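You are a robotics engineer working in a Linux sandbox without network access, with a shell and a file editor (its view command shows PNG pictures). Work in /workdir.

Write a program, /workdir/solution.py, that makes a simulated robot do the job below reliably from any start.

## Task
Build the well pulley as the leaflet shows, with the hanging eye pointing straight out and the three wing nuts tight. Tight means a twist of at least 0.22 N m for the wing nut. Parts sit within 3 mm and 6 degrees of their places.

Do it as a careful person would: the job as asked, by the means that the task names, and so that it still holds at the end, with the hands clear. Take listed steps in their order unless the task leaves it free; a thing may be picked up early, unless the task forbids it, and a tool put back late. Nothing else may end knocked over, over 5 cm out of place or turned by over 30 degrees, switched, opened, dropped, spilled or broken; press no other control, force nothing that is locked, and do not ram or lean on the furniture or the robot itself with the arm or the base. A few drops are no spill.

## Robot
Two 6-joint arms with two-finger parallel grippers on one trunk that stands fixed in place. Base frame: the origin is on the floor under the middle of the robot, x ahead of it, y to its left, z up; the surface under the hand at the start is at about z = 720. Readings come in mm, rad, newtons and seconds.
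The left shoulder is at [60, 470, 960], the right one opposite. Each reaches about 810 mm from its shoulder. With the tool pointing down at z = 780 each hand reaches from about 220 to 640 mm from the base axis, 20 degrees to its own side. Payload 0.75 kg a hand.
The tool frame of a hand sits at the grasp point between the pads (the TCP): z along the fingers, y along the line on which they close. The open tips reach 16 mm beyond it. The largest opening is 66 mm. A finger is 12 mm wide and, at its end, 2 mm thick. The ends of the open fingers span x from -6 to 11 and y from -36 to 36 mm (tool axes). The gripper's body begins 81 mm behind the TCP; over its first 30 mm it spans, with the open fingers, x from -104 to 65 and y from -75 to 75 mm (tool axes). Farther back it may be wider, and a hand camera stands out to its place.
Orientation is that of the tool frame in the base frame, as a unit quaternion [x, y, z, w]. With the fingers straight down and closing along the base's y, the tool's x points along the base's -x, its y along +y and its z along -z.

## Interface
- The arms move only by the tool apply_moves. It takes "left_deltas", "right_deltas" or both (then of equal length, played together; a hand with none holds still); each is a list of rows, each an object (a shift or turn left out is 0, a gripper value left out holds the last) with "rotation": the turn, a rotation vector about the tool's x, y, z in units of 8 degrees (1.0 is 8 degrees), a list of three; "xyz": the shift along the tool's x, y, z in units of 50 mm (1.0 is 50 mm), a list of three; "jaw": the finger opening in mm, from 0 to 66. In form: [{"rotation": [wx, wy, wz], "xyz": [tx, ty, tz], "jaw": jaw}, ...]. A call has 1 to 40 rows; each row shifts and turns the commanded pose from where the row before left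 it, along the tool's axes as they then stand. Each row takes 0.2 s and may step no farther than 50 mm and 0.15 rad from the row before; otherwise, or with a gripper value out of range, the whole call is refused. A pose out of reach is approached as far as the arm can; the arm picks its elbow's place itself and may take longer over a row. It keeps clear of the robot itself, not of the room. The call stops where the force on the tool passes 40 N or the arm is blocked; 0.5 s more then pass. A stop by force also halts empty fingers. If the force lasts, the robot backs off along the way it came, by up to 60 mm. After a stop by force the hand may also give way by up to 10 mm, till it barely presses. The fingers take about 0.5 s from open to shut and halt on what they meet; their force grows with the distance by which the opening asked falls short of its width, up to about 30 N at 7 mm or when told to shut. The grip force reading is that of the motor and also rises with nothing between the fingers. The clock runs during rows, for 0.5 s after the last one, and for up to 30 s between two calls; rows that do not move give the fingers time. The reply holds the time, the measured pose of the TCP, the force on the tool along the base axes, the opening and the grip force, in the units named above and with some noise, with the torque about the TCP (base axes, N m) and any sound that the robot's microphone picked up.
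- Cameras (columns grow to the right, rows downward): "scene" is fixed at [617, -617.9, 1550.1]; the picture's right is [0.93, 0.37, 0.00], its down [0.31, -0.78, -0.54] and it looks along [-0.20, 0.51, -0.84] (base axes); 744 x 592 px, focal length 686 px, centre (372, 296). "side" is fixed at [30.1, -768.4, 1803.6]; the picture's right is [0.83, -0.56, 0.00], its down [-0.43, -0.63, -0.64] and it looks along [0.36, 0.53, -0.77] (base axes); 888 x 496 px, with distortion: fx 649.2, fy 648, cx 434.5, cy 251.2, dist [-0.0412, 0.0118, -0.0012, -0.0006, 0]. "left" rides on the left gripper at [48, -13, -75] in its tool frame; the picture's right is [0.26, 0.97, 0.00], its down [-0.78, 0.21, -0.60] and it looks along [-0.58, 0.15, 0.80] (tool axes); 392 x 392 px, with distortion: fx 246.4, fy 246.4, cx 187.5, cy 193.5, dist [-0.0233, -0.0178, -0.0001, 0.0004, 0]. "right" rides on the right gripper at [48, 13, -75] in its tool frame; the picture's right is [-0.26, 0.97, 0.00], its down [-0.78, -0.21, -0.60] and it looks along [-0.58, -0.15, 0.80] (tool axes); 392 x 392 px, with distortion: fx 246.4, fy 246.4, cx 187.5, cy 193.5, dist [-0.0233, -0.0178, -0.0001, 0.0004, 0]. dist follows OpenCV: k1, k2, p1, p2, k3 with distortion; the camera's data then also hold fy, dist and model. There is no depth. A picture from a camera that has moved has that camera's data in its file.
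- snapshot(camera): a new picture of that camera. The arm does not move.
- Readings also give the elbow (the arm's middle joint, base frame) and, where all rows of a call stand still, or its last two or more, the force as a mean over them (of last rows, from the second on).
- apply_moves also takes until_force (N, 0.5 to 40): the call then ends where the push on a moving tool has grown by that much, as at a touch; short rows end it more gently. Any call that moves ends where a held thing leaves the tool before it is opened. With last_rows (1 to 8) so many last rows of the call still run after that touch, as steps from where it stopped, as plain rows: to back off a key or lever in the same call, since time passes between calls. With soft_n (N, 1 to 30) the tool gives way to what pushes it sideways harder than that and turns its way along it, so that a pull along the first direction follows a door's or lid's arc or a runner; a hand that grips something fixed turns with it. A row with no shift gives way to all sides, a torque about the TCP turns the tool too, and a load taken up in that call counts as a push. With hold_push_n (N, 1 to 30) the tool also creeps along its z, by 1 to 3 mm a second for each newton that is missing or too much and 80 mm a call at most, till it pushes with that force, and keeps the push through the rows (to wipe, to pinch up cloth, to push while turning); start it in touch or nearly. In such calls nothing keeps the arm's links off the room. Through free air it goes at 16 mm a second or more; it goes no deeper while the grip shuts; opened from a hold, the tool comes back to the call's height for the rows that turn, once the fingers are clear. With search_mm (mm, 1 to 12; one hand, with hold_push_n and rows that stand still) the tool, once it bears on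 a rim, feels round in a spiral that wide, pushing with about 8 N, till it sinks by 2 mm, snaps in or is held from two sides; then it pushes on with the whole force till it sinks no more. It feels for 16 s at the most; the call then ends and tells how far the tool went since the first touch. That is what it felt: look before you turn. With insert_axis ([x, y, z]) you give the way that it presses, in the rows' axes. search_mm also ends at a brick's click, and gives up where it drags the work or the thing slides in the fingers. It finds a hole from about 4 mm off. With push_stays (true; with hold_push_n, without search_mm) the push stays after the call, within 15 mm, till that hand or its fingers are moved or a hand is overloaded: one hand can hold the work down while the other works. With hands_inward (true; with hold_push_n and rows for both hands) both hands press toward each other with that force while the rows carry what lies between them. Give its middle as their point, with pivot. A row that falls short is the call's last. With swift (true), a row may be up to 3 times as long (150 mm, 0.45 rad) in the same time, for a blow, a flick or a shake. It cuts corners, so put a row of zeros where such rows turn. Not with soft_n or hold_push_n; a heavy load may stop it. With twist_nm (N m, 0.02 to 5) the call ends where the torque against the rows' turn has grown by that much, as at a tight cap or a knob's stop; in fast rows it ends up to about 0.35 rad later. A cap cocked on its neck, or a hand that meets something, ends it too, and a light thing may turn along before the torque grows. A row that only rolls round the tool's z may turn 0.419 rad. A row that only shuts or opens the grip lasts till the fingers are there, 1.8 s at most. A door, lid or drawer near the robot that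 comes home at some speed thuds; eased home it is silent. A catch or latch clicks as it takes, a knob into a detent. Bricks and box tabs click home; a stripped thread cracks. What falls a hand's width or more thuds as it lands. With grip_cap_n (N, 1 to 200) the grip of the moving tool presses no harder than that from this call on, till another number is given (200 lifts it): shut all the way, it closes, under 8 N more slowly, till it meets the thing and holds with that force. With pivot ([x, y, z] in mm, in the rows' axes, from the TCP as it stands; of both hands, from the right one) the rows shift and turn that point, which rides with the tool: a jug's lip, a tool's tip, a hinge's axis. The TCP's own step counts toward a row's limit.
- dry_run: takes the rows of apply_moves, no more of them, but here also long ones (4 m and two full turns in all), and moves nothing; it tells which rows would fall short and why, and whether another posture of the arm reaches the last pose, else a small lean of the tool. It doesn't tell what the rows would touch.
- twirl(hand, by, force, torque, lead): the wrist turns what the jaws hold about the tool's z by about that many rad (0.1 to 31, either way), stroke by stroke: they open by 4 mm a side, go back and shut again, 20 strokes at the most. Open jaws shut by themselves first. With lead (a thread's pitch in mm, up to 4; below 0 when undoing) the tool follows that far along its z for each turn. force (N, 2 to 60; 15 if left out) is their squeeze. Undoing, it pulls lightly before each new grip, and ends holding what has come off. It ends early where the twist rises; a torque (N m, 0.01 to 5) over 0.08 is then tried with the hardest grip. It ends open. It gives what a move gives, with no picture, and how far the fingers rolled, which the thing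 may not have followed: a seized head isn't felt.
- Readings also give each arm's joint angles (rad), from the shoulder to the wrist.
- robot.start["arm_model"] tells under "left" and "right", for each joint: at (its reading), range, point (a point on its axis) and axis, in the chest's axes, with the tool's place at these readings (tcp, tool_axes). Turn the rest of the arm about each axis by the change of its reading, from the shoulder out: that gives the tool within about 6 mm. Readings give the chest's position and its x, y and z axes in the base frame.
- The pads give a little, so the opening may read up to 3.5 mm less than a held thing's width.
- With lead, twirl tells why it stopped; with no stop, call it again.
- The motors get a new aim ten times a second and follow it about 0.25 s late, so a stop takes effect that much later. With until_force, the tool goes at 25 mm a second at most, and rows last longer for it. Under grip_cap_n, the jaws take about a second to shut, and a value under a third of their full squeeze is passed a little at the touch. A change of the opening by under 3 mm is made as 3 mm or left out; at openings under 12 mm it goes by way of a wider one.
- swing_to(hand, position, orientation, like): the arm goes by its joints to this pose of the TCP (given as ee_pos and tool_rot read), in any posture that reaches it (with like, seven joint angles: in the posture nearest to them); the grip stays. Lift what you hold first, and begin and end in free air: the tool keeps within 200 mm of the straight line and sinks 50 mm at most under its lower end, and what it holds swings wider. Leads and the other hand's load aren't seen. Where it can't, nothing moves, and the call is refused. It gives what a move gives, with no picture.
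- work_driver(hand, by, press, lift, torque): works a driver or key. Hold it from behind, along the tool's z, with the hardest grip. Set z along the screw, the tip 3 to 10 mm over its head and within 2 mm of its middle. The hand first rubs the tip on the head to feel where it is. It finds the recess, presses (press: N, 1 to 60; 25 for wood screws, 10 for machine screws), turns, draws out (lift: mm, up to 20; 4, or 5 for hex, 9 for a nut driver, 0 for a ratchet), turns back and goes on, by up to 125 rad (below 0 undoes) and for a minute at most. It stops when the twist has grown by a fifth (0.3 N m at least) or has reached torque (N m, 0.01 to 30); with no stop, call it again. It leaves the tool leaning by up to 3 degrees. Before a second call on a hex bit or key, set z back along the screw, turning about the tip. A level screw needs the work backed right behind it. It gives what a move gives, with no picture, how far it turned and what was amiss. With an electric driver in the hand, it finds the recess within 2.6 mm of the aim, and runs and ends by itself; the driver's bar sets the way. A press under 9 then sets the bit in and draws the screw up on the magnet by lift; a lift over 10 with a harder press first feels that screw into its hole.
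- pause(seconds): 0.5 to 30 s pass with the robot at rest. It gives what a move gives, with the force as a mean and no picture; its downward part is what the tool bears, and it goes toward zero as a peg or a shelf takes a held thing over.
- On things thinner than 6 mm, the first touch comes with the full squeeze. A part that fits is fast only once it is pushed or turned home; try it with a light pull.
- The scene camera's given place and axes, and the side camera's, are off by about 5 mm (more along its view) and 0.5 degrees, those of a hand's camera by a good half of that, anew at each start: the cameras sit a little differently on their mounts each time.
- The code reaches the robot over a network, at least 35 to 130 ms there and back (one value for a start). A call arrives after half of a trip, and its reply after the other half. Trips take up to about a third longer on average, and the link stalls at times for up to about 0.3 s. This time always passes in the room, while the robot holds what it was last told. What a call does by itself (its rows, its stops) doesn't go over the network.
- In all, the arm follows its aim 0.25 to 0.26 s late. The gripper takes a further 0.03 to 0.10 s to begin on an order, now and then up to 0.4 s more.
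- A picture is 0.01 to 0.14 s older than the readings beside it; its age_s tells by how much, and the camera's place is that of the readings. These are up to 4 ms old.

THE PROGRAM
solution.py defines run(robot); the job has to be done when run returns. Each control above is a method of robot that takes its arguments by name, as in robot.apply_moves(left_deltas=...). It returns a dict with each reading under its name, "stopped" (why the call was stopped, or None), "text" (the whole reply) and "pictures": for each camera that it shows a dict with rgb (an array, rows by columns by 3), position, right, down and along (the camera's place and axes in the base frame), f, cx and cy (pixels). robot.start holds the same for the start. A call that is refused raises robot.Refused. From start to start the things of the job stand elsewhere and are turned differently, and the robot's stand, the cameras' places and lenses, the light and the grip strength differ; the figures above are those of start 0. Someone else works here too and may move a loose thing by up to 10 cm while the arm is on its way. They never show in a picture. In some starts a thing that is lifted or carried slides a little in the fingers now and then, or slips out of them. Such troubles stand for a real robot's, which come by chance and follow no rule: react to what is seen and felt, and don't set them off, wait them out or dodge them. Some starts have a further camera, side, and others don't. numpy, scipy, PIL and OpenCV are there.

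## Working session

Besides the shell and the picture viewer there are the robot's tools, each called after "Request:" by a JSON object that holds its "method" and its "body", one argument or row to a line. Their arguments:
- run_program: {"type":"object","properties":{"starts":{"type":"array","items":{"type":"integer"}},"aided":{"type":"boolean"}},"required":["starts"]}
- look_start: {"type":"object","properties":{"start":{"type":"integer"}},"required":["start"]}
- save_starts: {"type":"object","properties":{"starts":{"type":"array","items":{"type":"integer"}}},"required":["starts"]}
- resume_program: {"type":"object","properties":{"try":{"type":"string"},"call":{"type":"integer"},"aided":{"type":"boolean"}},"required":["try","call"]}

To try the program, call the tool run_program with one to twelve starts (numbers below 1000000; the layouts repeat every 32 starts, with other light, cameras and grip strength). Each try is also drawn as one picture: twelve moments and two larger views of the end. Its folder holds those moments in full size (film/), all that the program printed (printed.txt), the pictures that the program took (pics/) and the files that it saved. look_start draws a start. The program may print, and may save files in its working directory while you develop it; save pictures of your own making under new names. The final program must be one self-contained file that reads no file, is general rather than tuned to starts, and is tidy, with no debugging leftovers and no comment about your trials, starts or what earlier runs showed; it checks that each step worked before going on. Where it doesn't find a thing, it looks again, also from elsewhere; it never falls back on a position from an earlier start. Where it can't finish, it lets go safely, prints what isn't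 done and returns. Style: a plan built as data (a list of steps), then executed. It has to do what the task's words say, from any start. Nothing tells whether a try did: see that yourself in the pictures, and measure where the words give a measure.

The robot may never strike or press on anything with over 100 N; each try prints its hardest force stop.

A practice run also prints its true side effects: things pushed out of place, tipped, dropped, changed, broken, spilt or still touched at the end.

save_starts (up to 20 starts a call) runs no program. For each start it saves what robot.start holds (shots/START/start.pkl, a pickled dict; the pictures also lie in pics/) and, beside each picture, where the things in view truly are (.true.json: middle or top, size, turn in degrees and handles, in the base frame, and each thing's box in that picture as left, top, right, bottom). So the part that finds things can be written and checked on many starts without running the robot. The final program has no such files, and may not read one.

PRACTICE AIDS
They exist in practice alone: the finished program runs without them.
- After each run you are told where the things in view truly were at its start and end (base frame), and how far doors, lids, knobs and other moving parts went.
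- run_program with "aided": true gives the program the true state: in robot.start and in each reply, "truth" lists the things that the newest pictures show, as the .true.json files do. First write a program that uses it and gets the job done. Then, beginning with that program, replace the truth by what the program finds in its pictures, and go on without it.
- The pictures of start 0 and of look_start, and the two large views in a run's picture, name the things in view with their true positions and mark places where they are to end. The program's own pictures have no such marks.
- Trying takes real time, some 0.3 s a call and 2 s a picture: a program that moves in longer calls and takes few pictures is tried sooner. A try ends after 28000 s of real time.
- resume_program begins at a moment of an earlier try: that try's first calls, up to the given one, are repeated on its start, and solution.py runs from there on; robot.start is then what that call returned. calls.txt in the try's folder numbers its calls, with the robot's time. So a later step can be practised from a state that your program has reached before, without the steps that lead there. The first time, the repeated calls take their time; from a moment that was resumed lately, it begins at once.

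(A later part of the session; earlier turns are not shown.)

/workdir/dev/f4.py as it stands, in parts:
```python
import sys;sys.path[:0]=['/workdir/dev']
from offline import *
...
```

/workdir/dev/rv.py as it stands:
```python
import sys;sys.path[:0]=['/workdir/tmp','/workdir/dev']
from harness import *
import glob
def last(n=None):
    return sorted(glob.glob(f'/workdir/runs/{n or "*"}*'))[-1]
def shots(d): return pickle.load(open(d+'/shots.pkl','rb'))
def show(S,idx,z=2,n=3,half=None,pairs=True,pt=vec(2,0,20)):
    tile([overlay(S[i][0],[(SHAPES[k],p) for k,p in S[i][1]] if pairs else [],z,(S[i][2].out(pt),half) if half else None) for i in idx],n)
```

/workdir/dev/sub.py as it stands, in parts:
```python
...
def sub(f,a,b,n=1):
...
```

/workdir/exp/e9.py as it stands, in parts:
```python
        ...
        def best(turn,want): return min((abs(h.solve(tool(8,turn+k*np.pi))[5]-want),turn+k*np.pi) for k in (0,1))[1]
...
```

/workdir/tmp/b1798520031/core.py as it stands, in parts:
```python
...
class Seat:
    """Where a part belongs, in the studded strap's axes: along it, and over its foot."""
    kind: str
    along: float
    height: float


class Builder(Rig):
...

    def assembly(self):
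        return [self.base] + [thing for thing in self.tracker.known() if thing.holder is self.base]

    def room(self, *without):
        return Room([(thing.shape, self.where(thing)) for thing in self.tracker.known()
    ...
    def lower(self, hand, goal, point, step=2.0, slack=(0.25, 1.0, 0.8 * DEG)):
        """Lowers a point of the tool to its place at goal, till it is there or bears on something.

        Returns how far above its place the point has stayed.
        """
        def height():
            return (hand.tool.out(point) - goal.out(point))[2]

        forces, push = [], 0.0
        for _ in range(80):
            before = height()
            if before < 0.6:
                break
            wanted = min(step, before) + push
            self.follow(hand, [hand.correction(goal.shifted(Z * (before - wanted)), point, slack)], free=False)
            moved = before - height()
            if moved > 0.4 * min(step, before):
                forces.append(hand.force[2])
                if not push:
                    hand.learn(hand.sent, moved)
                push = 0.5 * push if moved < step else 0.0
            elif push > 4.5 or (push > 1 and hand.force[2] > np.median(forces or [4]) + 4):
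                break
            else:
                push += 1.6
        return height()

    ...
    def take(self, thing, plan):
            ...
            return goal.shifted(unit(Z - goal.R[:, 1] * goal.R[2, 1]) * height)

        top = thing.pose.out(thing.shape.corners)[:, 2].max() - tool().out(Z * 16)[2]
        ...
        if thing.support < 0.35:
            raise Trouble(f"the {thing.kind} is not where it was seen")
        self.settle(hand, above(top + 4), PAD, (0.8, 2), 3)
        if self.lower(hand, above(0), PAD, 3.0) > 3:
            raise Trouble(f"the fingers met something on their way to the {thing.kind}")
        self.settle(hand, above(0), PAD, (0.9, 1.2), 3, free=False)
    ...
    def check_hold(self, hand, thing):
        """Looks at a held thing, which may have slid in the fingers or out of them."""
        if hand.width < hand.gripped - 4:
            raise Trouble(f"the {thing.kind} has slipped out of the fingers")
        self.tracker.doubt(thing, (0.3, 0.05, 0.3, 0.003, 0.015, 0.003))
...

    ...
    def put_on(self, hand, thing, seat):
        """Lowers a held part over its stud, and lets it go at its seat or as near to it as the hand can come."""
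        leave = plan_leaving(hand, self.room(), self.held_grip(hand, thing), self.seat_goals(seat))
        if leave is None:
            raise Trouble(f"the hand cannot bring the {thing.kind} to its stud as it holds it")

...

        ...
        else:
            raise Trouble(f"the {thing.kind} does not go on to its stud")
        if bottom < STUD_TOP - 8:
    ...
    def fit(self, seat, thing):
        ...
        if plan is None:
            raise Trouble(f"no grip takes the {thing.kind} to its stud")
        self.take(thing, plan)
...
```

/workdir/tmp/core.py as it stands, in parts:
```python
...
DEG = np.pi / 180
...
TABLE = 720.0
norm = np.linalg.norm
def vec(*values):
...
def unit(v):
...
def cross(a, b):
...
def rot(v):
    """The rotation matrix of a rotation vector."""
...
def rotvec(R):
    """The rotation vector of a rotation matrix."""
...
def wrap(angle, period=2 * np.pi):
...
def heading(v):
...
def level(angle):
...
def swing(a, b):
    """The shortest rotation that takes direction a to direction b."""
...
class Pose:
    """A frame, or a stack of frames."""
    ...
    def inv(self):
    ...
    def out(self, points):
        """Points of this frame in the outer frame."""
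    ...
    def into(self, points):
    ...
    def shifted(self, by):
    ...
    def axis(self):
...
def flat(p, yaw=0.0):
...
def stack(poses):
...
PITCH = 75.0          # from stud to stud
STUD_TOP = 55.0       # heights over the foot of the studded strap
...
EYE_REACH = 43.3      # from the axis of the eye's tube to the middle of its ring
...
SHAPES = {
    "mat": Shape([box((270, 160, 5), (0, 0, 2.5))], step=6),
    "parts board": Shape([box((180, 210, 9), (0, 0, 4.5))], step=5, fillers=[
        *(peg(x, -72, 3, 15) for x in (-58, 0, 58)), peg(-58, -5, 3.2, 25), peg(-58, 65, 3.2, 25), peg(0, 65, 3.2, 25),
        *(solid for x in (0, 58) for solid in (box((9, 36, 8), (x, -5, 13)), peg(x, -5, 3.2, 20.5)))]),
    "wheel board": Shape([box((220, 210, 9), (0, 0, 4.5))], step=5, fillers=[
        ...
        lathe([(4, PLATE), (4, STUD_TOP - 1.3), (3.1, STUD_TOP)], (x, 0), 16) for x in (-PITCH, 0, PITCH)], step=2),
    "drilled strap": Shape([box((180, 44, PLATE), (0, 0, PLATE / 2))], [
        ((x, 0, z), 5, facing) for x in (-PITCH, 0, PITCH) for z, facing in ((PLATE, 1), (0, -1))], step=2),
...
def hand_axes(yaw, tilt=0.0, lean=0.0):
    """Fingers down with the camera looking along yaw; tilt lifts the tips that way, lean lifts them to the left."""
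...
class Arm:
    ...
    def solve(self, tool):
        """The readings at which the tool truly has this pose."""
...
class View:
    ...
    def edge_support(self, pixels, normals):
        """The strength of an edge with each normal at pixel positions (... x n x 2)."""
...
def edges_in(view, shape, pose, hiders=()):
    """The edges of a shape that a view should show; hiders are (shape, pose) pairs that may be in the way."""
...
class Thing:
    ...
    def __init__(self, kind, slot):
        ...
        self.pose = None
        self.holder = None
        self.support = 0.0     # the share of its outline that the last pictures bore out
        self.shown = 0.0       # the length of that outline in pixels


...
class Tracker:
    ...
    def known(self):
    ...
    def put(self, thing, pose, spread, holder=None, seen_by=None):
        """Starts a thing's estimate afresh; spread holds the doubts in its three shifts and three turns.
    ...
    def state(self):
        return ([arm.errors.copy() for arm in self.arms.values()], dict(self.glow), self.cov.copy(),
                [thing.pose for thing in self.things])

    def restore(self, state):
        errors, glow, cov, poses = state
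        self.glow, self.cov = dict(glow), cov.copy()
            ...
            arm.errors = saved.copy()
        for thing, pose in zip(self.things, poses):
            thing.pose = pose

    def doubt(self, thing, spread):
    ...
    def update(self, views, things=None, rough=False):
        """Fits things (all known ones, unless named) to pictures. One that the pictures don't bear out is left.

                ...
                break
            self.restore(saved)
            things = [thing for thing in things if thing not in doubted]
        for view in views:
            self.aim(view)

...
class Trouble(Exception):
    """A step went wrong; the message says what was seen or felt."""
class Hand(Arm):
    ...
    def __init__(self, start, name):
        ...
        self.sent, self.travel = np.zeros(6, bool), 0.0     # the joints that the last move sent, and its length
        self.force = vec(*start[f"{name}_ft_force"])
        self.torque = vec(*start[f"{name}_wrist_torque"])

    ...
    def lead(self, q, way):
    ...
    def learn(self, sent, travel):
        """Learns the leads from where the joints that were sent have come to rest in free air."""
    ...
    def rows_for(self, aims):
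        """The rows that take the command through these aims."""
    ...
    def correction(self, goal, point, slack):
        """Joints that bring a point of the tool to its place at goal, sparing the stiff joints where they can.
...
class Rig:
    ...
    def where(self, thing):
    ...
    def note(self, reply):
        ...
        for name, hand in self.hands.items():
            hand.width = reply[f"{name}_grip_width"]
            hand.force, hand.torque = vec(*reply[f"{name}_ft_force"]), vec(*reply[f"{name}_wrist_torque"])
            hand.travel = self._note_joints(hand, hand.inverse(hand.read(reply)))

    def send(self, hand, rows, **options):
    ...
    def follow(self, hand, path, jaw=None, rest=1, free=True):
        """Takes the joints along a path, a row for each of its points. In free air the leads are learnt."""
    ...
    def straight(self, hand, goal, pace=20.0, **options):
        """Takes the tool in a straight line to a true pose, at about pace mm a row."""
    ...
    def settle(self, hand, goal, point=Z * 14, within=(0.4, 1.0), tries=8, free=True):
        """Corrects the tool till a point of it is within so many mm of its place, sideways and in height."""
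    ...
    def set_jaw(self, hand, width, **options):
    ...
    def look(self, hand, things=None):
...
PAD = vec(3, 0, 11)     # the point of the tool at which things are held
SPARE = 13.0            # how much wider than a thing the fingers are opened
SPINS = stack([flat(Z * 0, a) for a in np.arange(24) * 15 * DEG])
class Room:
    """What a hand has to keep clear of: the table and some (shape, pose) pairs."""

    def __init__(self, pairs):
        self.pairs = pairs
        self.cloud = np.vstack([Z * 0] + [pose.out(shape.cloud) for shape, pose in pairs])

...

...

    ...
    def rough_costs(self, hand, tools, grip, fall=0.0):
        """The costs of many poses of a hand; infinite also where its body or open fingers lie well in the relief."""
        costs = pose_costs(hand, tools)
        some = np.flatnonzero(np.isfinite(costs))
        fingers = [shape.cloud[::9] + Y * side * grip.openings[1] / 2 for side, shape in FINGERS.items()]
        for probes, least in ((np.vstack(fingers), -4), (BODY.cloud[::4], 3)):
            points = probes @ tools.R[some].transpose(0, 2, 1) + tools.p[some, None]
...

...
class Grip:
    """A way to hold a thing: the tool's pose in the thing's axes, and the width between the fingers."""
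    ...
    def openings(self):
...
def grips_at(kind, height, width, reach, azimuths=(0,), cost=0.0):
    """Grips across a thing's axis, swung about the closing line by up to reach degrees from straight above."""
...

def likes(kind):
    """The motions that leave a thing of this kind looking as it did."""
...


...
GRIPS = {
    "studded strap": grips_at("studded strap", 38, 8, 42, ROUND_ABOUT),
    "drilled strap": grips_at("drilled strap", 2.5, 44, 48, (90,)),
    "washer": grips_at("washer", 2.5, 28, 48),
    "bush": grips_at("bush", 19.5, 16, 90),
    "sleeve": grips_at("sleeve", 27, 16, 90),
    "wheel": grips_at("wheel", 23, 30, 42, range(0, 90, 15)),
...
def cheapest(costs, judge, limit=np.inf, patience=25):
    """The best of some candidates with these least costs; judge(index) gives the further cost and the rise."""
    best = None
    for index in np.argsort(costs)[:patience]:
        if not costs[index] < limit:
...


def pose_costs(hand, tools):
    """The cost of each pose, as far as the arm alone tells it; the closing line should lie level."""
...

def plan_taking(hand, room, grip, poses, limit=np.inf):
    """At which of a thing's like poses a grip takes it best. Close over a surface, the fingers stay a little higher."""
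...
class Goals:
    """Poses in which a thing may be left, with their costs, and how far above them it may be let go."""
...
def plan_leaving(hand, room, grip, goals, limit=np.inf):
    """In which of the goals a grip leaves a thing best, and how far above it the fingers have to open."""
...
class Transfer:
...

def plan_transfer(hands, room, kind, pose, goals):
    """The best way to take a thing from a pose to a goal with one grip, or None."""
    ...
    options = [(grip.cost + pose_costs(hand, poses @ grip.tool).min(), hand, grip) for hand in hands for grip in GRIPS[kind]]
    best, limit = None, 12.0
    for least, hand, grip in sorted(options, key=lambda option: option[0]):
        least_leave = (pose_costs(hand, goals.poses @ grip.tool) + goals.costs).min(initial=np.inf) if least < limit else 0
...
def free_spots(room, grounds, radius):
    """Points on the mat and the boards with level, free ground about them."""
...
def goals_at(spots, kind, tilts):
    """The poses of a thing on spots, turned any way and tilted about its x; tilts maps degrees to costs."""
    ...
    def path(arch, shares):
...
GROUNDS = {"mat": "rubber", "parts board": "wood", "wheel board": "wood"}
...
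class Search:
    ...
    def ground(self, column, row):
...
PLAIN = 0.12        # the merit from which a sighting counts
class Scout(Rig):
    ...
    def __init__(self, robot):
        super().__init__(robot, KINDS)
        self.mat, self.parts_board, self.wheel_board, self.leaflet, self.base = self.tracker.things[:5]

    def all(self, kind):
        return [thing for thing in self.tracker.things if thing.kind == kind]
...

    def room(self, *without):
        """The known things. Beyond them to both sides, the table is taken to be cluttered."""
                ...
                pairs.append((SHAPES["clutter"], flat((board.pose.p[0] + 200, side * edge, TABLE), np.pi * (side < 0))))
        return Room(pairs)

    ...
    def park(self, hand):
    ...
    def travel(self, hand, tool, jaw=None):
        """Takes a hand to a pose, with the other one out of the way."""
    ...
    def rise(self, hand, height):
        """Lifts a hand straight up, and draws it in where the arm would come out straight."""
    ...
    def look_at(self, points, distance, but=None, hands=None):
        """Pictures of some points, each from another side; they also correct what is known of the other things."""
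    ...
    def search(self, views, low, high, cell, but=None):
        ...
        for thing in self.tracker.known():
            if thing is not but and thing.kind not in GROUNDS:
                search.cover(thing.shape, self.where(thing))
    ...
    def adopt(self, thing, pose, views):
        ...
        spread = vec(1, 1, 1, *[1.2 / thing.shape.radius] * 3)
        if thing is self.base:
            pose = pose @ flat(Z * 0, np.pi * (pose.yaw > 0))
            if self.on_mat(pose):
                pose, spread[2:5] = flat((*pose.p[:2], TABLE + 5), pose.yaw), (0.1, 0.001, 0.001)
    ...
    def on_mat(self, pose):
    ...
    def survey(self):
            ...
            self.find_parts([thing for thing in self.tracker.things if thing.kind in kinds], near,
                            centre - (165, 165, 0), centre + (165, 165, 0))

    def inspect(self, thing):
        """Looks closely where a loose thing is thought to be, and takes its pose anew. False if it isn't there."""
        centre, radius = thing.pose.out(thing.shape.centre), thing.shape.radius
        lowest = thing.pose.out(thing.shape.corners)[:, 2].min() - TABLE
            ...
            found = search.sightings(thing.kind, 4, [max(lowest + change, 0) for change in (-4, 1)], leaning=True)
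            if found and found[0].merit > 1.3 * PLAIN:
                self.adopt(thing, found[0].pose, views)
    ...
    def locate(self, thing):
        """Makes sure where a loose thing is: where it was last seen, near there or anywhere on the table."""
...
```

View /workdir/start0/pics/000_scene.png

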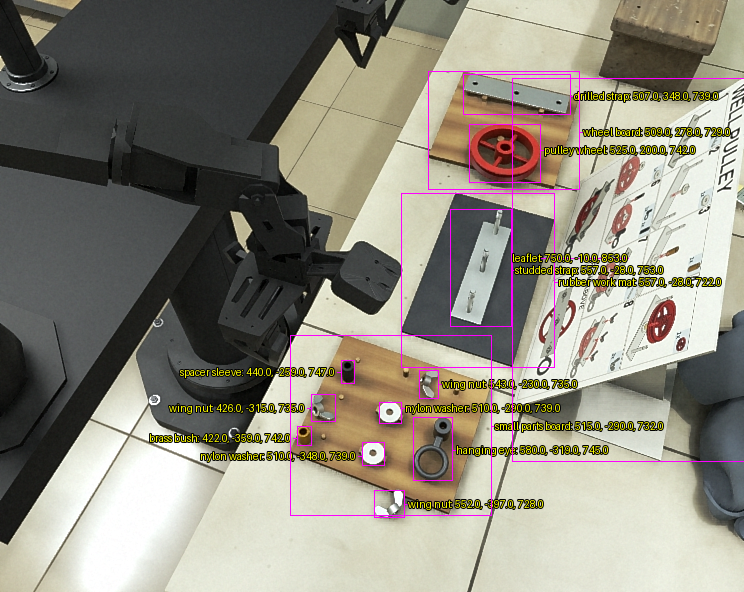

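```bash
cd /workdir; cat > src/p8_handling.py <<'EOF'


# ------------------------------------------------------------------------------------------------------ handling

SLIDE = vec(3, 0.3, 3, 0.03, 0.25, 0.05)     # how far a held thing may have slid in the fingers


class Handler(Scout):
    """Takes things and sets them down."""

    def lower(self, hand, goal, point, step=2.0, slack=(0.25, 1.0, 0.8 * DEG)):
        """Lowers a point of the tool to its place at goal, till it is there or bears on something.

        Returns how far above its place the point has stayed.
        """
        def height():
            return (hand.tool.out(point) - goal.out(point))[2]

        forces, push = [], 0.0
        for _ in range(80):
            before = height()
            if before < 0.6:
                break
            wanted = min(step, before) + push
            self.follow(hand, [hand.correction(goal.shifted(Z * (before - wanted)), point, slack)], free=False)
            moved = before - height()
            if moved > 0.4 * min(step, before):
                forces.append(hand.force[2])
                if not push:
                    hand.learn(hand.sent, moved)
                push = 0.5 * push if moved < step else 0.0
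            elif push > 4.5 or (push > 1 and hand.force[2] > np.median(forces or [4]) + 4):
                break
            else:
                push += 1.6
        return height()

    def reach_for(self, hand, thing, tool, opening, depth, sink=0.0):
        """Brings the open fingers from above to a pose that tool() gives anew after each picture of a thing.

        Depth is how far the thing stands up between the fingers; they may sink a little more to meet the ground.
        """
        def above(height):
            goal = tool()
            return goal.shifted(unit(Z - goal.R[:, 1] * goal.R[2, 1]) * height)

        def watch():
            self.look(hand)
            if thing.shown and thing.support < 0.33:
                raise Trouble(f"the {thing.kind} is not where it was seen")

        self.travel(hand, above(max(depth, 10) + 22), opening)
        watch()
        self.straight(hand, above(depth + 5), 8)
        watch()
        self.settle(hand, above(depth + 4), PAD, (0.8, 2), 3)
        if self.lower(hand, above(0), PAD, 3.0) > 3:
            self.shunned.append(tool())
            raise Trouble(f"the fingers met something on their way to the {thing.kind}")
        self.settle(hand, above(0), PAD, (0.9, 1.2), 3, free=False)
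        if sink:
            self.lower(hand, above(-sink), PAD, 1.5)
        self.look(hand)

    def take(self, thing, plan, lift=45):
        hand, grip = plan.hand, plan.grip
        thing.pose = thing.origin = thing.pose @ plan.like

        def tool():
            return (thing.pose @ grip.tool).shifted(Z * plan.rise)

        depth = thing.pose.out(thing.shape.corners)[:, 2].max() - tool().out(Z * 16)[2]
        self.reach_for(hand, thing, tool, grip.openings[1], depth, min(plan.rise, 1.2))
        self.set_jaw(hand, 0)
        if abs(hand.width + 1 - grip.width) > 3.5:
            self.shunned.append(tool())
            width = hand.width
            self.set_jaw(hand, grip.openings[1])
            raise Trouble(f"the fingers shut to {width} mm on the {thing.kind}")
        held = hand.tool.inv() @ thing.pose
        middle = held.out(grip.tool.out(PAD))
        held = held.turned(swing(held.R @ grip.tool.R[:, 1], Y), middle).shifted(-Y * middle[1])
        self.tracker.put(thing, held, (0.7, 0.4, 0.7, 0.015, 0.04, 0.015), hand)
        hand.gripped = hand.width
        self.rise(hand, lift)
        self.check_hold(hand, thing)

    def still_holds(self, hand):
        return hand.width > max(hand.gripped - 5, 2)

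    def check_hold(self, hand, thing):
        """Looks at a held thing, which may have slid in the fingers or out of them."""
        if not self.still_holds(hand):
            raise Trouble(f"the {thing.kind} has slipped out of the fingers")
        self.tracker.doubt(thing, (0.3, 0.05, 0.3, 0.003, 0.015, 0.003))
        if thing is not self.base:
            self.tracker.doubt(self.base, (0.4, 0.4, 0, 0, 0, 0.003))
        view, before, fits = self.view(hand), self.tracker.state(), []
        for slid in (0, 1, 2.5):
            self.tracker.restore(before)
            self.tracker.doubt(thing, SLIDE * slid)
            self.tracker.update([view])
            fits.append((thing.support - 0.04 * slid, self.tracker.state()))
            if thing.support > 0.8:
                break
        self.tracker.restore(max(fits, key=lambda fit: fit[0])[1])
        if thing.support < 0.33:
            raise Trouble(f"the {thing.kind} has turned in the fingers")

    def held_grip(self, hand, thing):
        return Grip(thing.pose.inv(), hand.gripped + 1)

    def let_go(self, hand, thing):
        self.tracker.put(thing, self.where(thing), (1.5, 1.5, 1, 0.02, 0.02, 0.03))
        self.set_jaw(hand, min(hand.gripped + 1 + SPARE, 66))

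    def set_down(self, hand, thing, goals, lift=40):
        leave = plan_leaving(hand, self.room(), self.held_grip(hand, thing), goals)
        if leave is None:
            raise Trouble(f"the hand finds no place for the {thing.kind} as it holds it")

        def tool(height):
            return goals.poses[leave.index].shifted(Z * height) @ thing.pose.inv()

        self.travel(hand, tool(lift))
        self.check_hold(hand, thing)
        self.straight(hand, tool(8), 6)
        self.settle(hand, tool(7), thing.pose.out(thing.shape.centre), (2, 2), 2)
        self.lower(hand, tool(-2), thing.pose.out(thing.shape.centre))
        self.let_go(hand, thing)
        self.rise(hand, 45)

    def plan(self, thing, goals, limit=12.0):
        return plan_transfer(self.hands.values(), self.room(thing), thing.kind, thing.pose, goals, limit)

    def spots_for(self, thing):
        """Some free places on the mat and the boards."""
        grounds = [(ground.shape, ground.pose) for ground in (self.mat, self.parts_board, self.wheel_board)]
        spots = free_spots(self.room(thing), grounds, max(thing.shape.radius, 24))
        return spots[::1 + len(spots) // 45]

    def put_away(self, hand, thing):
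        """Sets a held thing down on a free place, or else where it came from."""
        tilts = {0: 0, 90: 1.5, 117: 2} if thing.kind == "nut" else {0: 0, 90: 0} if thing.shape.radius < 30 else {0: 0}
        back = Goals(thing.origin @ likes(thing.kind), np.zeros(len(likes(thing.kind).p)), 6)
        for goals in (goals_at(self.spots_for(thing), thing.kind, tilts), back):
            if plan_leaving(hand, self.room(), self.held_grip(hand, thing), goals):
                return self.set_down(hand, thing, goals)
        place = thing.origin.out(thing.shape.centre) - self.where(thing).out(thing.shape.centre)
        goal = hand.tool.shifted(place)
        self.travel(hand, goal.shifted(Z * 45))
        self.lower(hand, goal, PAD, 3.0)
        self.let_go(hand, thing)

    def recover(self):
        """Brings both hands into free air, empty."""
        for hand in self.hands.values():
            thing = self.held(hand)
            if thing and not self.still_holds(hand):
                self.drop(thing)
            elif not thing and abs(hand.force[2]) + hand.grip_force > 15:
                self.set_jaw(hand, min(hand.width + SPARE, 66))
            if hand.tool.p[2] < TABLE + 100:
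                self.rise(hand, max(TABLE + 110 - hand.tool.p[2], 30))
            if self.held(hand):
                self.put_away(hand, thing)

    def drop(self, thing):
        """Takes a thing to have fallen straight down."""
        pose = self.where(thing)
        fall = pose.out(thing.shape.corners)[:, 2].min() - self.room(thing).height(pose.out(thing.shape.centre))
        self.tracker.put(thing, pose.shifted(-Z * fall), (5, 5, 5, 0.3, 0.3, 0.3))
EOF
cat > src/p9a_building.py <<'EOF'


# ------------------------------------------------------------------------------------------------------ building

@dataclass(frozen=True)
class Seat:
    """Where a part belongs, in the studded strap's axes: along it, and over its foot."""
    kind: str
    along: float
    height: float

    def pose(self, height=None, yaw=0.0):
        return flat((self.along, 0, self.height if height is None else height), yaw)


LOW_WASHER, BUSH, WHEEL, HIGH_WASHER = Seat("washer", 0, 4), Seat("bush", 0, 8), Seat("wheel", 0, 8), Seat("washer", 0, 35)
SLEEVE, EYE, TOP_STRAP = Seat("sleeve", -PITCH, 4), Seat("eye", PITCH, 4), Seat("drilled strap", 0, 39)
NUTS = [Seat("nut", along, 43) for along in (PITCH, 0, -PITCH)]
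NUT_START = STUD_TOP - 4     # a nut slips this far down its stud before its thread bears
HOPS = [level(2.4 * i) * radius for i, radius in enumerate((0, 0, 0.7, 0.7, 0.7, 1.3, 1.3, 1.3, 1.3, 2, 2, 2, 2))]


class Stacker(Handler):
    """Puts the parts on the studs."""

    def __init__(self, robot):
        super().__init__(robot)
        self.seated = {}

    def stud(self, seat, height=STUD_TOP):
        return self.base.pose.out(seat.pose(height).p)

    def nearer_hand(self, point):
        return min(self.hands.values(), key=lambda hand: norm(point - hand.shoulder))

    # The studded strap

    def building_costs(self, poses):
        """How awkward it is to build with the studded strap at each of some poses; infinite where it has no room."""
        studs = np.array([seat.pose(STUD_TOP).p for seat in NUTS]) @ poses.R.transpose(0, 2, 1) + poses.p[:, None]
        left, right = (least_tilts(hand, studs) / DEG for hand in self.hands.values())
        pulley = np.vstack([self.base.shape.cloud[::5]] + [seat.pose().out(SHAPES[seat.kind].cloud[::5]) for seat in (WHEEL, EYE)])
        points = pulley @ poses.R.transpose(0, 2, 1) + poses.p[:, None]
        free = np.all([(points[..., 2] - self.room(self.base).height(points + level(a) * 8)).min(1) > -1.5
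                       for a in np.arange(4) * np.pi / 2], 0)
        turned = np.abs(np.arctan2(poses.R[:, 0, 0], -poses.R[:, 1, 0])) / DEG
        return np.where(free, np.minimum(left, right).max(1) + 0.3 * right.max(1) + 0.2 * left[:, 1] + 0.1 * turned, np.inf)

    def lay_out(self):
        """Sees that the studded strap lies flat on the mat, where both hands reach its studs."""
        places = [flat((x, y, 5), turn * DEG) for x in range(-48, 49, 8) for y in range(-58, 11, 17) for turn in range(-18, 19, 6)]
        places = stack([place for place in places if np.all(np.abs(place.out(np.outer((-PITCH, PITCH), X))[:, :2]) < (125, 60))])
        for _ in range(3):
            self.locate(self.base)
            poses = self.mat.pose @ places
            costs = self.building_costs(poses)
            if self.on_mat(self.base.pose) and self.building_costs(self.base.pose[None])[0] <= costs.min() + 8:
                return
            goals = Goals(poses, (costs - costs.min()) / 4, 1.5)
            plan = self.plan(self.base, goals)
            if plan is None:
                raise Trouble("no grip takes the studded strap to the mat")
            self.take(self.base, plan, 20)
            self.set_down(plan.hand, self.base, goals, 20)
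        raise Trouble("the studded strap does not stay where it is laid")

    # Bringing a part to its stud

    def seat_goals(self, seat):
        spins = {"eye": SPINS[:1], "drilled strap": SPINS[::12]}.get(seat.kind, SPINS)
        fall = {"washer": 8, "bush": 32, "sleeve": 34, "nut": 0}.get(seat.kind, 3)
        poses = self.base.pose @ seat.pose(NUT_START if seat.kind == "nut" else None) @ spins
        return Goals(poses, np.zeros(len(spins.p)), fall)

    def rearrange(self, thing, seat):
        """Moves a part to a free place from which it is easier to fit, upright if one grip can do that."""
        spots = self.spots_for(thing)
        reach = np.min([(least_tilts(hand, spots) ** 2 + least_tilts(hand, self.stud(seat)) ** 2) for hand in self.hands.values()], 0)
        upright = {0: 0, 12: 0.5, -12: 0.5, 24: 1.5, -24: 1.5} if thing.kind == "nut" else {0: 0}
        lying = {"nut": {90: 0, 117: 1}, "bush": {90: 0}, "sleeve": {90: 0}}.get(thing.kind)
        options = []
        for tilts, handicap in ((upright, 0), (lying, 3.5)) if lying else ((upright, 0),):
            goals = goals_at(spots, thing.kind, tilts)
            homeward = unit((self.right.shoulder - goals.poses.p) * (1, 1, 0))
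            # A lying part is easiest to stand up with its top toward the shoulder.
            facing = 2 * (1 - (goals.poses.axis * homeward).sum(1)) * (tilts is lying)
            goals.costs += np.repeat(2 * reach, len(goals.costs) // max(len(spots), 1)) + facing + handicap
            plan = self.plan(thing, goals, min([16.0] + [plan.cost for plan, _ in options]))
            options += [(plan, goals)] if plan else []
        if not options:
            raise Trouble(f"no grip takes the {thing.kind} from where it lies")
        plan, goals = options[-1]
        self.take(thing, plan)
        self.set_down(plan.hand, thing, goals)

    def fetch(self, seat):
        """Takes a loose part so that it can go on to its stud; returns the hand and the part."""
        loose = [thing for thing in self.all(seat.kind) if thing.holder is None]
        thing = min(loose, key=lambda each: each.tries + (4 if each.pose is None else each.pose.tilt / 4))
        thing.tries += 1
        for _ in range(4):
            self.locate(thing)
            plan = self.plan(thing, self.seat_goals(seat), 3.5 if seat.kind == "nut" and thing.pose.tilt > 0.5 else 7.0)
            if plan:
                self.take(thing, plan)
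                return plan.hand, thing
            self.rearrange(thing, seat)
        raise Trouble(f"no grip takes the {thing.kind} to its stud")

    def put_on(self, hand, thing, seat):
        """Lowers a held part over its stud, and lets it go at its seat or as near to it as the hand can come."""
        leave = plan_leaving(hand, self.room(), self.held_grip(hand, thing), self.seat_goals(seat))
        if leave is None:
            raise Trouble(f"the hand cannot bring the {thing.kind} to its stud as it holds it")

        def tool(height):
            goal = self.seat_goals(seat).poses[leave.index]
            return Pose(self.stud(seat, height), goal.R) @ thing.pose.inv()

        def foot():
            return self.base.pose.into(self.where(thing).p)[2]

        def watch():
            self.check_hold(hand, thing)
            if not self.assembly_seen():
                raise Trouble("the studded strap is not where it was seen")

        def enter(gate, hops):
            for aside in hops:
                watch()
                self.settle(hand, tool(gate + 2.5).shifted(aside), thing.pose.p, (0.55, 1.2), 7)
                self.lower(hand, tool(gate - 6).shifted(aside), thing.pose.p, 2.5, slack)
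                watch()
                if foot() < gate - 2.4:
                    return True
                self.rise(hand, 6)
            return False

        slack = (0.25, 1.0, (0.3 if seat is TOP_STRAP else 0.8) * DEG)
        self.travel(hand, tool(STUD_TOP + 22))
        watch()
        self.straight(hand, tool(STUD_TOP + 8), 6)
        if not enter(STUD_TOP, HOPS):
            raise Trouble(f"the {thing.kind} does not go on to its stud")
        if seat is WHEEL:
            self.lower(hand, tool(HIGH_WASHER.height + 5), thing.pose.p, 3.5, slack)
            enter(HIGH_WASHER.height, HOPS[1:5])
        if seat.kind != "nut":
            self.lower(hand, tool(seat.height + leave.rise), thing.pose.p, 3.5, slack)
        height, yaw = foot(), (self.base.pose.inv() @ self.where(thing)).yaw
        self.let_go(hand, thing)
        self.tracker.put(thing, seat.pose(height, yaw), (0.6, 0.6, 0.5, 0.01, 0.01, 0.04), self.base)
        self.seated[seat] = thing
        self.rise(hand, STUD_TOP + 28 - height)

    # Checking and correcting what is on the studs

    def assembly_seen(self):
        parts = self.assembly()
        return sum(part.shown * part.support for part in parts) > 0.35 * sum(part.shown for part in parts)

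    def seek(self, thing, poses, views):
        """Takes that of some poses on the studded strap for a part which the pictures bear out best."""
        def evidence(pose):
            edges = [edges_in(view, thing.shape, self.base.pose @ pose, others) for view, others in zip(views, hiders)]
            found = sum(view.edge_support(each.pixels, each.normals) @ each.weights for view, each in zip(views, edges))
            return found / (40 + sum(each.weights.sum() for each in edges))

        hiders = [self.tracker.hiders(view, thing) for view in views]
        self.tracker.put(thing, max(poses, key=evidence), (0.5, 0.5, 0.5, 0.015, 0.015, 0.03), self.base)

    def measure(self, seat, hand=None):
        """Finds how high on its stud a part is and how it is turned, in a picture from a hand or in two new ones."""
        thing = self.seated[seat]
        self.tracker.doubt(self.base, (1.5, 1.5, 0, 0, 0, 0.015))
        others = [each for each in self.tracker.known() if each is not thing]
        point = self.where(thing).out(thing.shape.centre)
        views = [self.look(hand, others)] if hand else self.look_at([point] * 2, 130 + thing.shape.radius, thing)
        turns = {"eye": np.arange(-60, 61, 3), "wheel": np.arange(-45, 45, 4), "nut": np.arange(-90, 90, 6)}.get(seat.kind, [])
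        for _ in range(1 + bool(len(turns))):
            self.seek(thing, [seat.pose(height, thing.pose.yaw) for height in np.arange(seat.height, STUD_TOP + 1.5)], views)
            if len(turns):
                self.seek(thing, [seat.pose(thing.pose.p[2], thing.pose.yaw + turn * DEG) for turn in turns], views)
        self.tracker.update(views, [thing])
        return thing.support > 0.45

    def press_home(self, seat):
        """Presses a part down its stud with the fingertips."""
        thing, hand = self.seated[seat], self.nearer_hand(self.stud(seat))
        length = thing.shape.corners[:, 2].max()
        top = max(thing.pose.p[2] + length, STUD_TOP) + 12
        tool = upright_tool(hand, self.stud(seat, top), self.base.pose.yaw, vec(3, 0, 16), 0)
        self.travel(hand, tool, 22 if seat is WHEEL else 11)
        self.look(hand)
        for aside in HOPS[1:5]:
            goal = Pose(self.stud(seat, seat.height + length - 1) + aside - tool.R @ vec(3, 0, 16), tool.R)
            if self.lower(hand, goal, Z * 16, 3.0) < 2.5:
                break
        self.rise(hand, top + 15 - seat.height - length)

    def fit(self, seat):
        """Puts a part on its stud, and sees that it has gone down to its seat."""
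        hand = None
        if seat not in self.seated:
            hand, thing = self.fetch(seat)
            self.put_on(hand, thing, seat)
        thing, highest = self.seated[seat], NUT_START + 2.2 if seat.kind == "nut" else seat.height + 1.8
        if hand and self.measure(seat, hand) and thing.pose.p[2] < highest:
            return
        for _ in range(3):
            if not self.measure(seat):
                break
            if thing.pose.p[2] < highest:
                return
            self.press_home(seat)
        del self.seated[seat]
        self.tracker.put(thing, self.where(thing), (2, 2, 2, 0.1, 0.1, 0.1))
        raise Trouble(f"the {thing.kind} is not seen on its seat")

    def aim_eye(self):
        """Turns the eye straight out, by closing the fingers on its ring where that should be."""
        eye = self.seated[EYE]
        for _ in range(8):
            if not self.measure(EYE):
                raise Trouble("the eye is not seen on its seat")
            if abs(eye.pose.yaw) < 2.2 * DEG:
                return
            yaw = eye.pose.yaw - np.clip(eye.pose.yaw, -9 * DEG, 9 * DEG)
            hand = self.nearer_hand(self.stud(EYE))

            def tool():
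                ring = self.base.pose @ EYE.pose(yaw=yaw)
                return upright_tool(hand, ring.out(vec(EYE_REACH, 0, 17.5)), ring.yaw, PAD, 0)

            self.reach_for(hand, eye, tool, 66, 30)
            self.set_jaw(hand, 41)
            self.set_jaw(hand, 60)
            self.rise(hand, 50)
            eye.pose = EYE.pose(eye.pose.p[2], yaw)
        raise Trouble("the eye does not stay straight")
EOF
cat > src/p9b_screwing.py <<'EOF'


# ----------------------------------------------------------------------------------------------------- screwing

THREAD = 1.25 / (2 * np.pi)     # mm for each rad
STROKE_END, LAG = 1.95, 0.78    # the wrist's roll at the end of a stroke, and how far the wings then trail the fingers
SPANNER, CLEAR = 23, 54         # openings at which the fingers drive the wings, and pass round them
TIGHT = 0.46                    # N m as read: the 0.22 asked for, the wrist's friction and a margin


class Builder(Stacker):
    """Runs the wing nuts down and tightens them."""

    def __init__(self, robot):
        super().__init__(robot)
        self.twists = {}

    def roll(self, hand, to, jaw, pace=0.4, **options):
        """Sets the fingers and rolls the wrist alone. False if the roll is stopped."""
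        rows, aim = [{"jaw": float(jaw)}], hand.aim
        for angle in np.linspace(aim[5], to, int(abs(to - aim[5]) / pace) + 2)[1:]:
            rows += hand.rows_for([np.r_[aim[:5], angle]])
        hand.way[5] = np.sign(to - aim[5])
        try:
            self.send(hand, rows[:40], **options)
        except Trouble:
            return False
        return True

    def watch_nut(self, hand, seat, moved=1.0):
        nut = self.seated[seat]
        self.tracker.doubt(nut, (0.1, 0.1, 0.3, 0.003, 0.003, 0.2))
        self.tracker.doubt(self.base, vec(0.5, 0.5, 0, 0, 0, 0.008) * moved)
        self.look(hand)
        if not self.assembly_seen():
            raise Trouble("the pulley is not where it was seen")

    def run_down(self, hand, seat):
        """Drives a nut round with the fingers beside its wings, half a turn a stroke, till it meets the strap."""
        nut, point = self.seated[seat], Z * 12

        def tool(yaw, roll):
            return upright_tool(hand, self.stud(seat, 58), yaw, point, roll)

        self.reach_for(hand, nut, lambda: tool(self.where(nut).yaw, -1.2), CLEAR, 18)
        for _ in range(22):
            near = nut.pose.p[2] < seat.height + 1.7
            free = self.roll(hand, STROKE_END, SPANNER, 0.12 if near else 0.4, twist_nm=0.1)
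            turned = -wrap(hand.tool.yaw + LAG - self.where(nut).yaw, np.pi)
            turned += np.pi * (free and turned < 0.8)
            nut.pose = nut.pose.turned(rot(-Z * turned)).shifted(-Z * THREAD * turned)
            self.roll(hand, STROKE_END - np.pi - LAG if free else hand.q[5] - LAG, CLEAR)
            self.watch_nut(hand, seat, 1 if free else 6)
            if not free and nut.pose.p[2] < seat.height + 1.5:
                return
            self.settle(hand, tool(hand.tool.yaw if free else self.where(nut).yaw, hand.q[5] if free else -1.2), point, (1.2, 1.5), 3)
        raise Trouble("the nut does not run down")

    def wrench(self, hand, seat):
        """Pinches a nut by the tips of its wings, presses the pulley on the mat and turns. Returns the twist."""
        nut = self.seated[seat]

        def tool():
            return upright_tool(hand, self.stud(seat, seat.height + 13), self.where(nut).yaw + np.pi / 2, PAD, -0.3)

        self.roll(hand, hand.solve(tool())[5], CLEAR)
        self.watch_nut(hand, seat)
        self.settle(hand, tool(), PAD, (0.7, 1.0), 5)
        self.set_jaw(hand, 0)
        if abs(hand.width - 39) > 3:
            raise Trouble(f"the fingers shut to {hand.width} mm on the nut")
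        start, slack = hand.tool, hand.aim.copy()
        down = hand.solve(start.shifted(-Z)) - hand.solve(start)
        for _ in range(8):
            self.send(hand, hand.rows_for([hand.aim + 2 * down]) + [{}])
            if hand.force[2] > 17 or hand.tool.p[2] < start.p[2] - 2.5:
                break
        twist = 0.0
        for _ in range(40):
            step = 0.04 if twist < 0.2 else 0.015
            onward = hand.solve(hand.tool.turned(rot(-Z * step), self.stud(seat))) - hand.solve(hand.tool)
            self.send(hand, hand.rows_for([hand.aim + onward]) + [{}] * 2)
            twist = -hand.torque @ hand.tool.axis
            if twist > TIGHT or hand.width < 35:
                break
        turned = rotvec(hand.tool.R @ start.R.T)[2]
        self.send(hand, hand.rows_for([hand.q + hand.lead(hand.q, np.zeros(6))]))
        hand.way[:] = 0
        self.set_jaw(hand, CLEAR)
        nut.pose = nut.pose.turned(rot(Z * turned))
        self.watch_nut(hand, seat, 6)
        return twist

    def tighten(self, seat):
        hand = self.nearer_hand(self.stud(seat))
        self.run_down(hand, seat)
        for _ in range(5):
            self.twists[seat] = self.wrench(hand, seat)
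            if self.twists[seat] > TIGHT:
                break
        self.rise(hand, 45)
        if not self.measure(seat, hand) or self.seated[seat].pose.p[2] > seat.height + 1.5:
            if not self.measure(seat) or self.seated[seat].pose.p[2] > seat.height + 1.5:
                raise Trouble("the nut is not down on the strap")
        if self.twists[seat] < TIGHT:
            raise Trouble(f"the nut took only {self.twists[seat]:.2f} N m")

    def check_pulley(self):
        """Looks at the whole pulley and measures each part against its seat."""
        self.look_at([self.stud(seat, 25) for seat in NUTS], 170)
        for seat, thing in self.seated.items():
            turned = max(thing.pose.tilt, abs(thing.pose.yaw) * (seat is EYE))
            if norm(thing.pose.p - seat.pose().p) > 3 or turned > 6 * DEG:
                raise Trouble(f"the {seat.kind} is {norm(thing.pose.p - seat.pose().p):.1f} mm and {turned / DEG:.0f} degrees off")

    def withdraw(self):
        for hand in self.hands.values():
            self.park(hand)
EOF
cat > src/p9c_plan.py <<'EOF'


# ------------------------------------------------------------------------------------------------------ the plan

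@dataclass(frozen=True)
class Step:
    """One step of the job: what it is to achieve, and the builder's method that does and checks it."""
    aim: str
    method: str
    seat: Seat = None

    def do(self, builder):
        getattr(builder, self.method)(*[self.seat] * bool(self.seat))


PLAN = [
    Step("find the kit", "survey"),
    Step("lay the studded strap on the mat", "lay_out"),
    Step("put a washer on the middle stud", "fit", LOW_WASHER),
    Step("put the bush on the middle stud", "fit", BUSH),
    Step("put the wheel on the bush", "fit", WHEEL),
    Step("put the second washer on the middle stud", "fit", HIGH_WASHER),
    Step("put the sleeve on one end stud", "fit", SLEEVE),
    Step("put the eye on the other end stud", "fit", EYE),
    Step("put the drilled strap on the studs", "fit", TOP_STRAP),
    Step("point the eye straight out", "aim_eye"),
    *(step for seat, name in zip(NUTS, ("the eye", "the wheel", "the sleeve")) for step in (
        Step(f"start a wing nut over {name}", "fit", seat), Step(f"tighten the wing nut over {name}", "tighten", seat))),
    Step("check the pulley", "check_pulley"),
]
TRIES = 7


def succeeds(action, robot):
    """Runs an action; says what went wrong, if anything did."""
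    try:
        action()
    except (Trouble, robot.Refused) as trouble:
        print(f"  {trouble}")
        return False
    return True


def carry_out(step, builder, robot):
    for attempt in range(TRIES):
        if succeeds(lambda: (attempt and builder.look_again(attempt), step.do(builder)), robot):
            return True
        any(succeeds(builder.recover, robot) for _ in range(3))
    return False


def run(robot):
    builder = Builder(robot)
    left = list(PLAN)
    while left and carry_out(left[0], builder, robot):
        print(f"Done: {left.pop(0).aim}.")
    any(succeeds(builder.withdraw, robot) for _ in range(3))
    if left:
        print("Not done: " + "; ".join(step.aim for step in left) + ".")
EOF
python3 - <<'EOF'
import sys;sys.path.insert(0,'/workdir/dev')
from sub import *
sub('p3','''        self.holder = None
''','''        self.holder = None
        self.origin = None     # the pose from which it was last taken
        self.tries = 0
''')
sub('p3','''                [thing.pose for thing in self.things])''','''                [(thing.pose, thing.support, thing.shown) for thing in self.things])''')
sub('p3','''        errors, glow, cov, poses = state''','''        errors, glow, cov, fits = state''')
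sub('p3','''        for thing, pose in zip(self.things, poses):
            thing.pose = pose
''','''        for thing, fit in zip(self.things, fits):
            thing.pose, thing.support, thing.shown = fit
''')
sub('p3','''            self.restore(saved)
            things = [thing for thing in things if thing not in doubted]
''','''            verdicts = [(thing.support, thing.shown) for thing in doubted]
            self.restore(saved)
            for thing, verdict in zip(doubted, verdicts):
                thing.support, thing.shown = verdict
            things = [thing for thing in things if thing not in doubted]
''')
sub('p4','''        self.force = vec(*start[f"{name}_ft_force"])
''','''        self.grip_force = start[f"{name}_finger_force"]
        self.force = vec(*start[f"{name}_ft_force"])
''')
sub('p4','''            hand.width = reply[f"{name}_grip_width"]
''','''            hand.width, hand.grip_force = reply[f"{name}_grip_width"], reply[f"{name}_finger_force"]
''')
sub('p5','''    """What a hand has to keep clear of: the table and some (shape, pose) pairs."""

    def __init__(self, pairs):
        self.pairs = pairs
''','''    """What a hand has to keep clear of: the table and some (shape, pose) pairs; and poses that have served it ill."""

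    def __init__(self, pairs, shunned=()):
        self.pairs, self.shunned = pairs, shunned
''')
sub('p5','''        costs = pose_costs(hand, tools)
        some =''','''        costs = pose_costs(hand, tools)
        for pose in self.shunned:
            costs += 1.5 * np.exp(-((tools.p - pose.p) ** 2).sum(1) / 200 - ((tools.R - pose.R) ** 2).sum((1, 2)) / 0.3)
        some =''')
sub('p5','def plan_transfer(hands, room, kind, pose, goals):','def plan_transfer(hands, room, kind, pose, goals, limit):')
sub('p5','''    best, limit = None, 12.0
''','''    best = None
''')
sub('p5','''def likes(kind):''','''def grip_by_ends(length):
    R = np.array([X, Z, -Y]).T
    return [Grip(Pose(Z * length / 2 - R @ PAD, R), length, 1.0)]


def likes(kind):''')
sub('p5','grips_at("bush", 19.5, 16, 90),','grips_at("bush", 19.5, 16, 90) + grip_by_ends(27),')
sub('p5','grips_at("sleeve", 27, 16, 90),','grips_at("sleeve", 27, 16, 90) + grips_at("sleeve", 17.5, 16, 90, cost=1.0) + grip_by_ends(35),')
sub('p5','''def plan_taking(''','''def least_tilts(hand, points):
    """How far the fingers have to point away from the shoulder for their tips to reach each point."""
    tilts, length = np.arange(0, 61, 1) * DEG, hand.palm + 16
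    offsets = (points - hand.shoulder)[..., None, :]
    wrists = np.hypot(norm(offsets[..., :2], axis=-1) - length * np.sin(tilts), offsets[..., 2] + length * np.cos(tilts))
    reach = abs(hand.upper + hand.fore * np.exp(0.46j))
    return tilts[np.minimum((np.minimum.accumulate(wrists, -1) > reach).sum(-1), len(tilts) - 1)]


def upright_tool(hand, place, yaw, point, roll):
    """The most upright pose with a point of the tool at a place and its x along yaw or against it.

    Of the two, it is the one at which the wrist is nearer to a roll.
    """
    lean = rot(cross(level(heading(place - hand.shoulder)), Z) * least_tilts(hand, place))
    tools = [Pose(place - R @ point, R) for R in (lean @ hand_axes(yaw), lean @ hand_axes(yaw + np.pi))]
    return min(tools, key=lambda tool: abs(hand.solve(tool)[5] - roll))


def plan_taking(''')
sub('p7','''self.base = self.tracker.things[:5]
''','''self.base = self.tracker.things[:5]
        self.shunned = []
''')
sub('p7','''    def room(self, *without):''','''    def assembly(self):
        return [self.base] + [thing for thing in self.tracker.known() if thing.holder is self.base]

    def room(self, *without):''')
sub('p7','return Room(pairs)','return Room(pairs, self.shunned)')
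sub('p7','''            if thing is not but and thing.kind not in GROUNDS:''','''            if thing is not but and thing.kind not in GROUNDS and thing.holder in (None, self.base if but is not self.base else None):''')
sub('p7','''        if thing is self.base:
            pose = pose @ flat(Z * 0, np.pi * (pose.yaw > 0))
''','''        if thing.shape.radius < 30 and min(pose.tilt, np.pi - pose.tilt * (thing.kind != "nut")) < 22 * DEG:
            pose = pose.turned(swing(pose.axis, Z * np.sign(pose.axis[2])), pose.out(thing.shape.centre))
            spread[3:5] = 0.015
        if thing is self.base:
            pose = pose @ flat(Z * 0, np.pi * (pose.yaw > 0))
''')
sub('p7','found[0].merit > 1.3 * PLAIN','found[0].merit > PLAIN')
sub('p7','''    def inspect(self, thing):''','''    def look_again(self, attempt):
        """After trouble: makes sure of the studded strap."""

    def inspect(self, thing):''')
sub('p7','''                            centre - (165, 165, 0), centre + (165, 165, 0))
''','''                            centre - (165, 165, 0), centre + (165, 165, 0))
        for thing in self.tracker.things:
            if thing.pose is None:
                self.locate(thing)
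''')
EOF
cat src/p*.py > tmp/core.py; cd tmp; time python3 -c "
import core
print({k:len(v) for k,v in core.GRIPS.items()})"
```

```text
{'studded strap': 180, 'drilled strap': 17, 'washer': 17, 'bush': 32, 'sleeve': 63, 'wheel': 86, 'eye': 230, 'nut': 78}
real	0m1.065s
user	0m0.760s
sys	0m0.122s
```

```bash
cd /workdir; ls runs/018_start21; ls runs/018_start21/pics | head -5; ls runs/018_start21/pics | wc -l; head -c 600 runs/018_start21/calls.txt; du -sh runs; df -h . | tail -1; python3 - <<'EOF'
import sys;sys.path.insert(0,'/workdir/dev')
from rv import *
S,log=shots('runs/018_start21')
for n,k,kw,r in log[-3:]: print(n,k,{a:b for a,b in r.items() if a in('text','stopped')})
print([x for x in [r for n,k,kw,r in log if 'truth' in r][-1]['truth'] if 'nut' in x['name']][:1])
EOF
```

```text
calls.txt
film
film.png
pics
printed.txt
shots.pkl
solution.py
000_left.json
000_left.png
000_right.json
000_right.png
000_scene.json
194
1 4.0 s apply_moves
2 7.8 s apply_moves
3 7.9 s snapshot
4 11.6 s apply_moves
5 11.6 s snapshot
6 13.5 s apply_moves
7 13.6 s snapshot
8 19.0 s apply_moves
9 19.1 s snapshot
10 22.9 s apply_moves
11 23.0 s snapshot
12 29.9 s apply_moves
13 34.9 s apply_moves
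14 35.0 s snapshot
15 38.0 s apply_moves
16 38.0 s snapshot
17 40.4 s apply_moves
18 40.4 s snapshot
19 43.9 s apply_moves
20 44.0 s snapshot
21 47.6 s apply_moves
22 47.7 s snapshot
23 56.6 s apply_moves
24 56.7 s snapshot
25 58.8 s apply_moves
26 58.9 s snapshot
27 59.9 s apply_moves
28 60.9 s apply_moves
29 61.8 s apply_moves
30 62.8 s 762M	runs
/dev/vda        252G  2.5G   79G   3% /
443 apply_moves {'stopped': None, 'text': "time: 631.4\nleft_ee_pos: [278.1, 416.5, 1006.5]\nleft_tool_rot: [0.128, 0.991, -0.011, 0.036]\nleft_ft_force: [-0.5, 0.0, 0.1]\nleft_wrist_torque: [0.02, -0.01, 0.0]\nleft_grip_width: 56.8\nleft_finger_force: 0.0\nleft_joint angles: [0.229, -0.482, 0.0, 2.213, 0.014, 1.339, -0.031]\nleft_elbow: [-23.9, 490.0, 1253.1]\nright_ee_pos: [457.8, -96.3, 790.4]\nright_tool_rot: [0.854, -0.519, 0.024, -0.008]\nright_ft_force: [-4.0, -3.8, 0.6]\nright_wrist_torque: [0.16, -0.1, -0.04]\nright_grip_width: 50.4\nright_finger_force: 0.2\nright_joint angles: [0.77, 0.859, 0.0, 1.127, -0.047, 1.129, -1.26]\nright_elbow: [251.2, -284.9, 1111.0]\nright joints allow a turn about the tool's z of: [4.189, -1.745]\nchest position: [-0.0, -0.0, 960.0]\nchest axes: [[1.0, 0.0, 0.0], [0.0, 1.0, 0.0], [0.0, 0.0, 1.0]]"}
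444 snapshot {'stopped': None, 'text': 'taken'}
445 apply_moves {'stopped': 'stopped in row 9 (right hand): the held thing left the tool; the commanded pose is now the measured one', 'text': "time: 634.3\nleft_ee_pos: [278.1, 416.5, 1006.5]\nleft_tool_rot: [0.128, 0.991, -0.011, 0.036]\nleft_ft_force: [0.6, -0.2, 0.6]\nleft_wrist_torque: [0.0, -0.01, 0.0]\nleft_grip_width: 56.8\nleft_finger_force: 0.1\nleft_joint angles: [0.229, -0.482, 0.0, 2.213, 0.014, 1.339, -0.031]\nleft_elbow: [-23.9, 490.0, 1253.1]\nright_ee_pos: [462.6, -100.5, 790.9]\nright_tool_rot: [0.162, 0.986, -0.005, 0.028]\nright_ft_force: [0.8, 1.2, 0.1]\nright_wrist_torque: [0.01, 0.07, -0.02]\nright_grip_width: 23.0\nright_finger_force: 0.0\nright_joint angles: [0.761, 0.859, 0.0, 1.124, -0.056, 1.131, 1.11]\nright_elbow: [252.9, -286.0, 1110.9]\nright joints allow a turn about the tool's z of: [1.92, -4.014]\nchest position: [-0.0, -0.0, 960.0]\nchest axes: [[1.0, 0.0, 0.0], [0.0, 1.0, 0.0], [0.0, 0.0, 1.0]]\nstopped in row 9 (right hand): the held thing left the tool; the commanded pose is now the measured one"}
[{'name': 'wing nut', 'centre': [462.0, -106.0, 778.0], 'size': [40.0, 16.0, 20.0], 'yaw': 4.0, 'tilt': 0, 'foot_top_z': [768.0, 788.0]}]
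```

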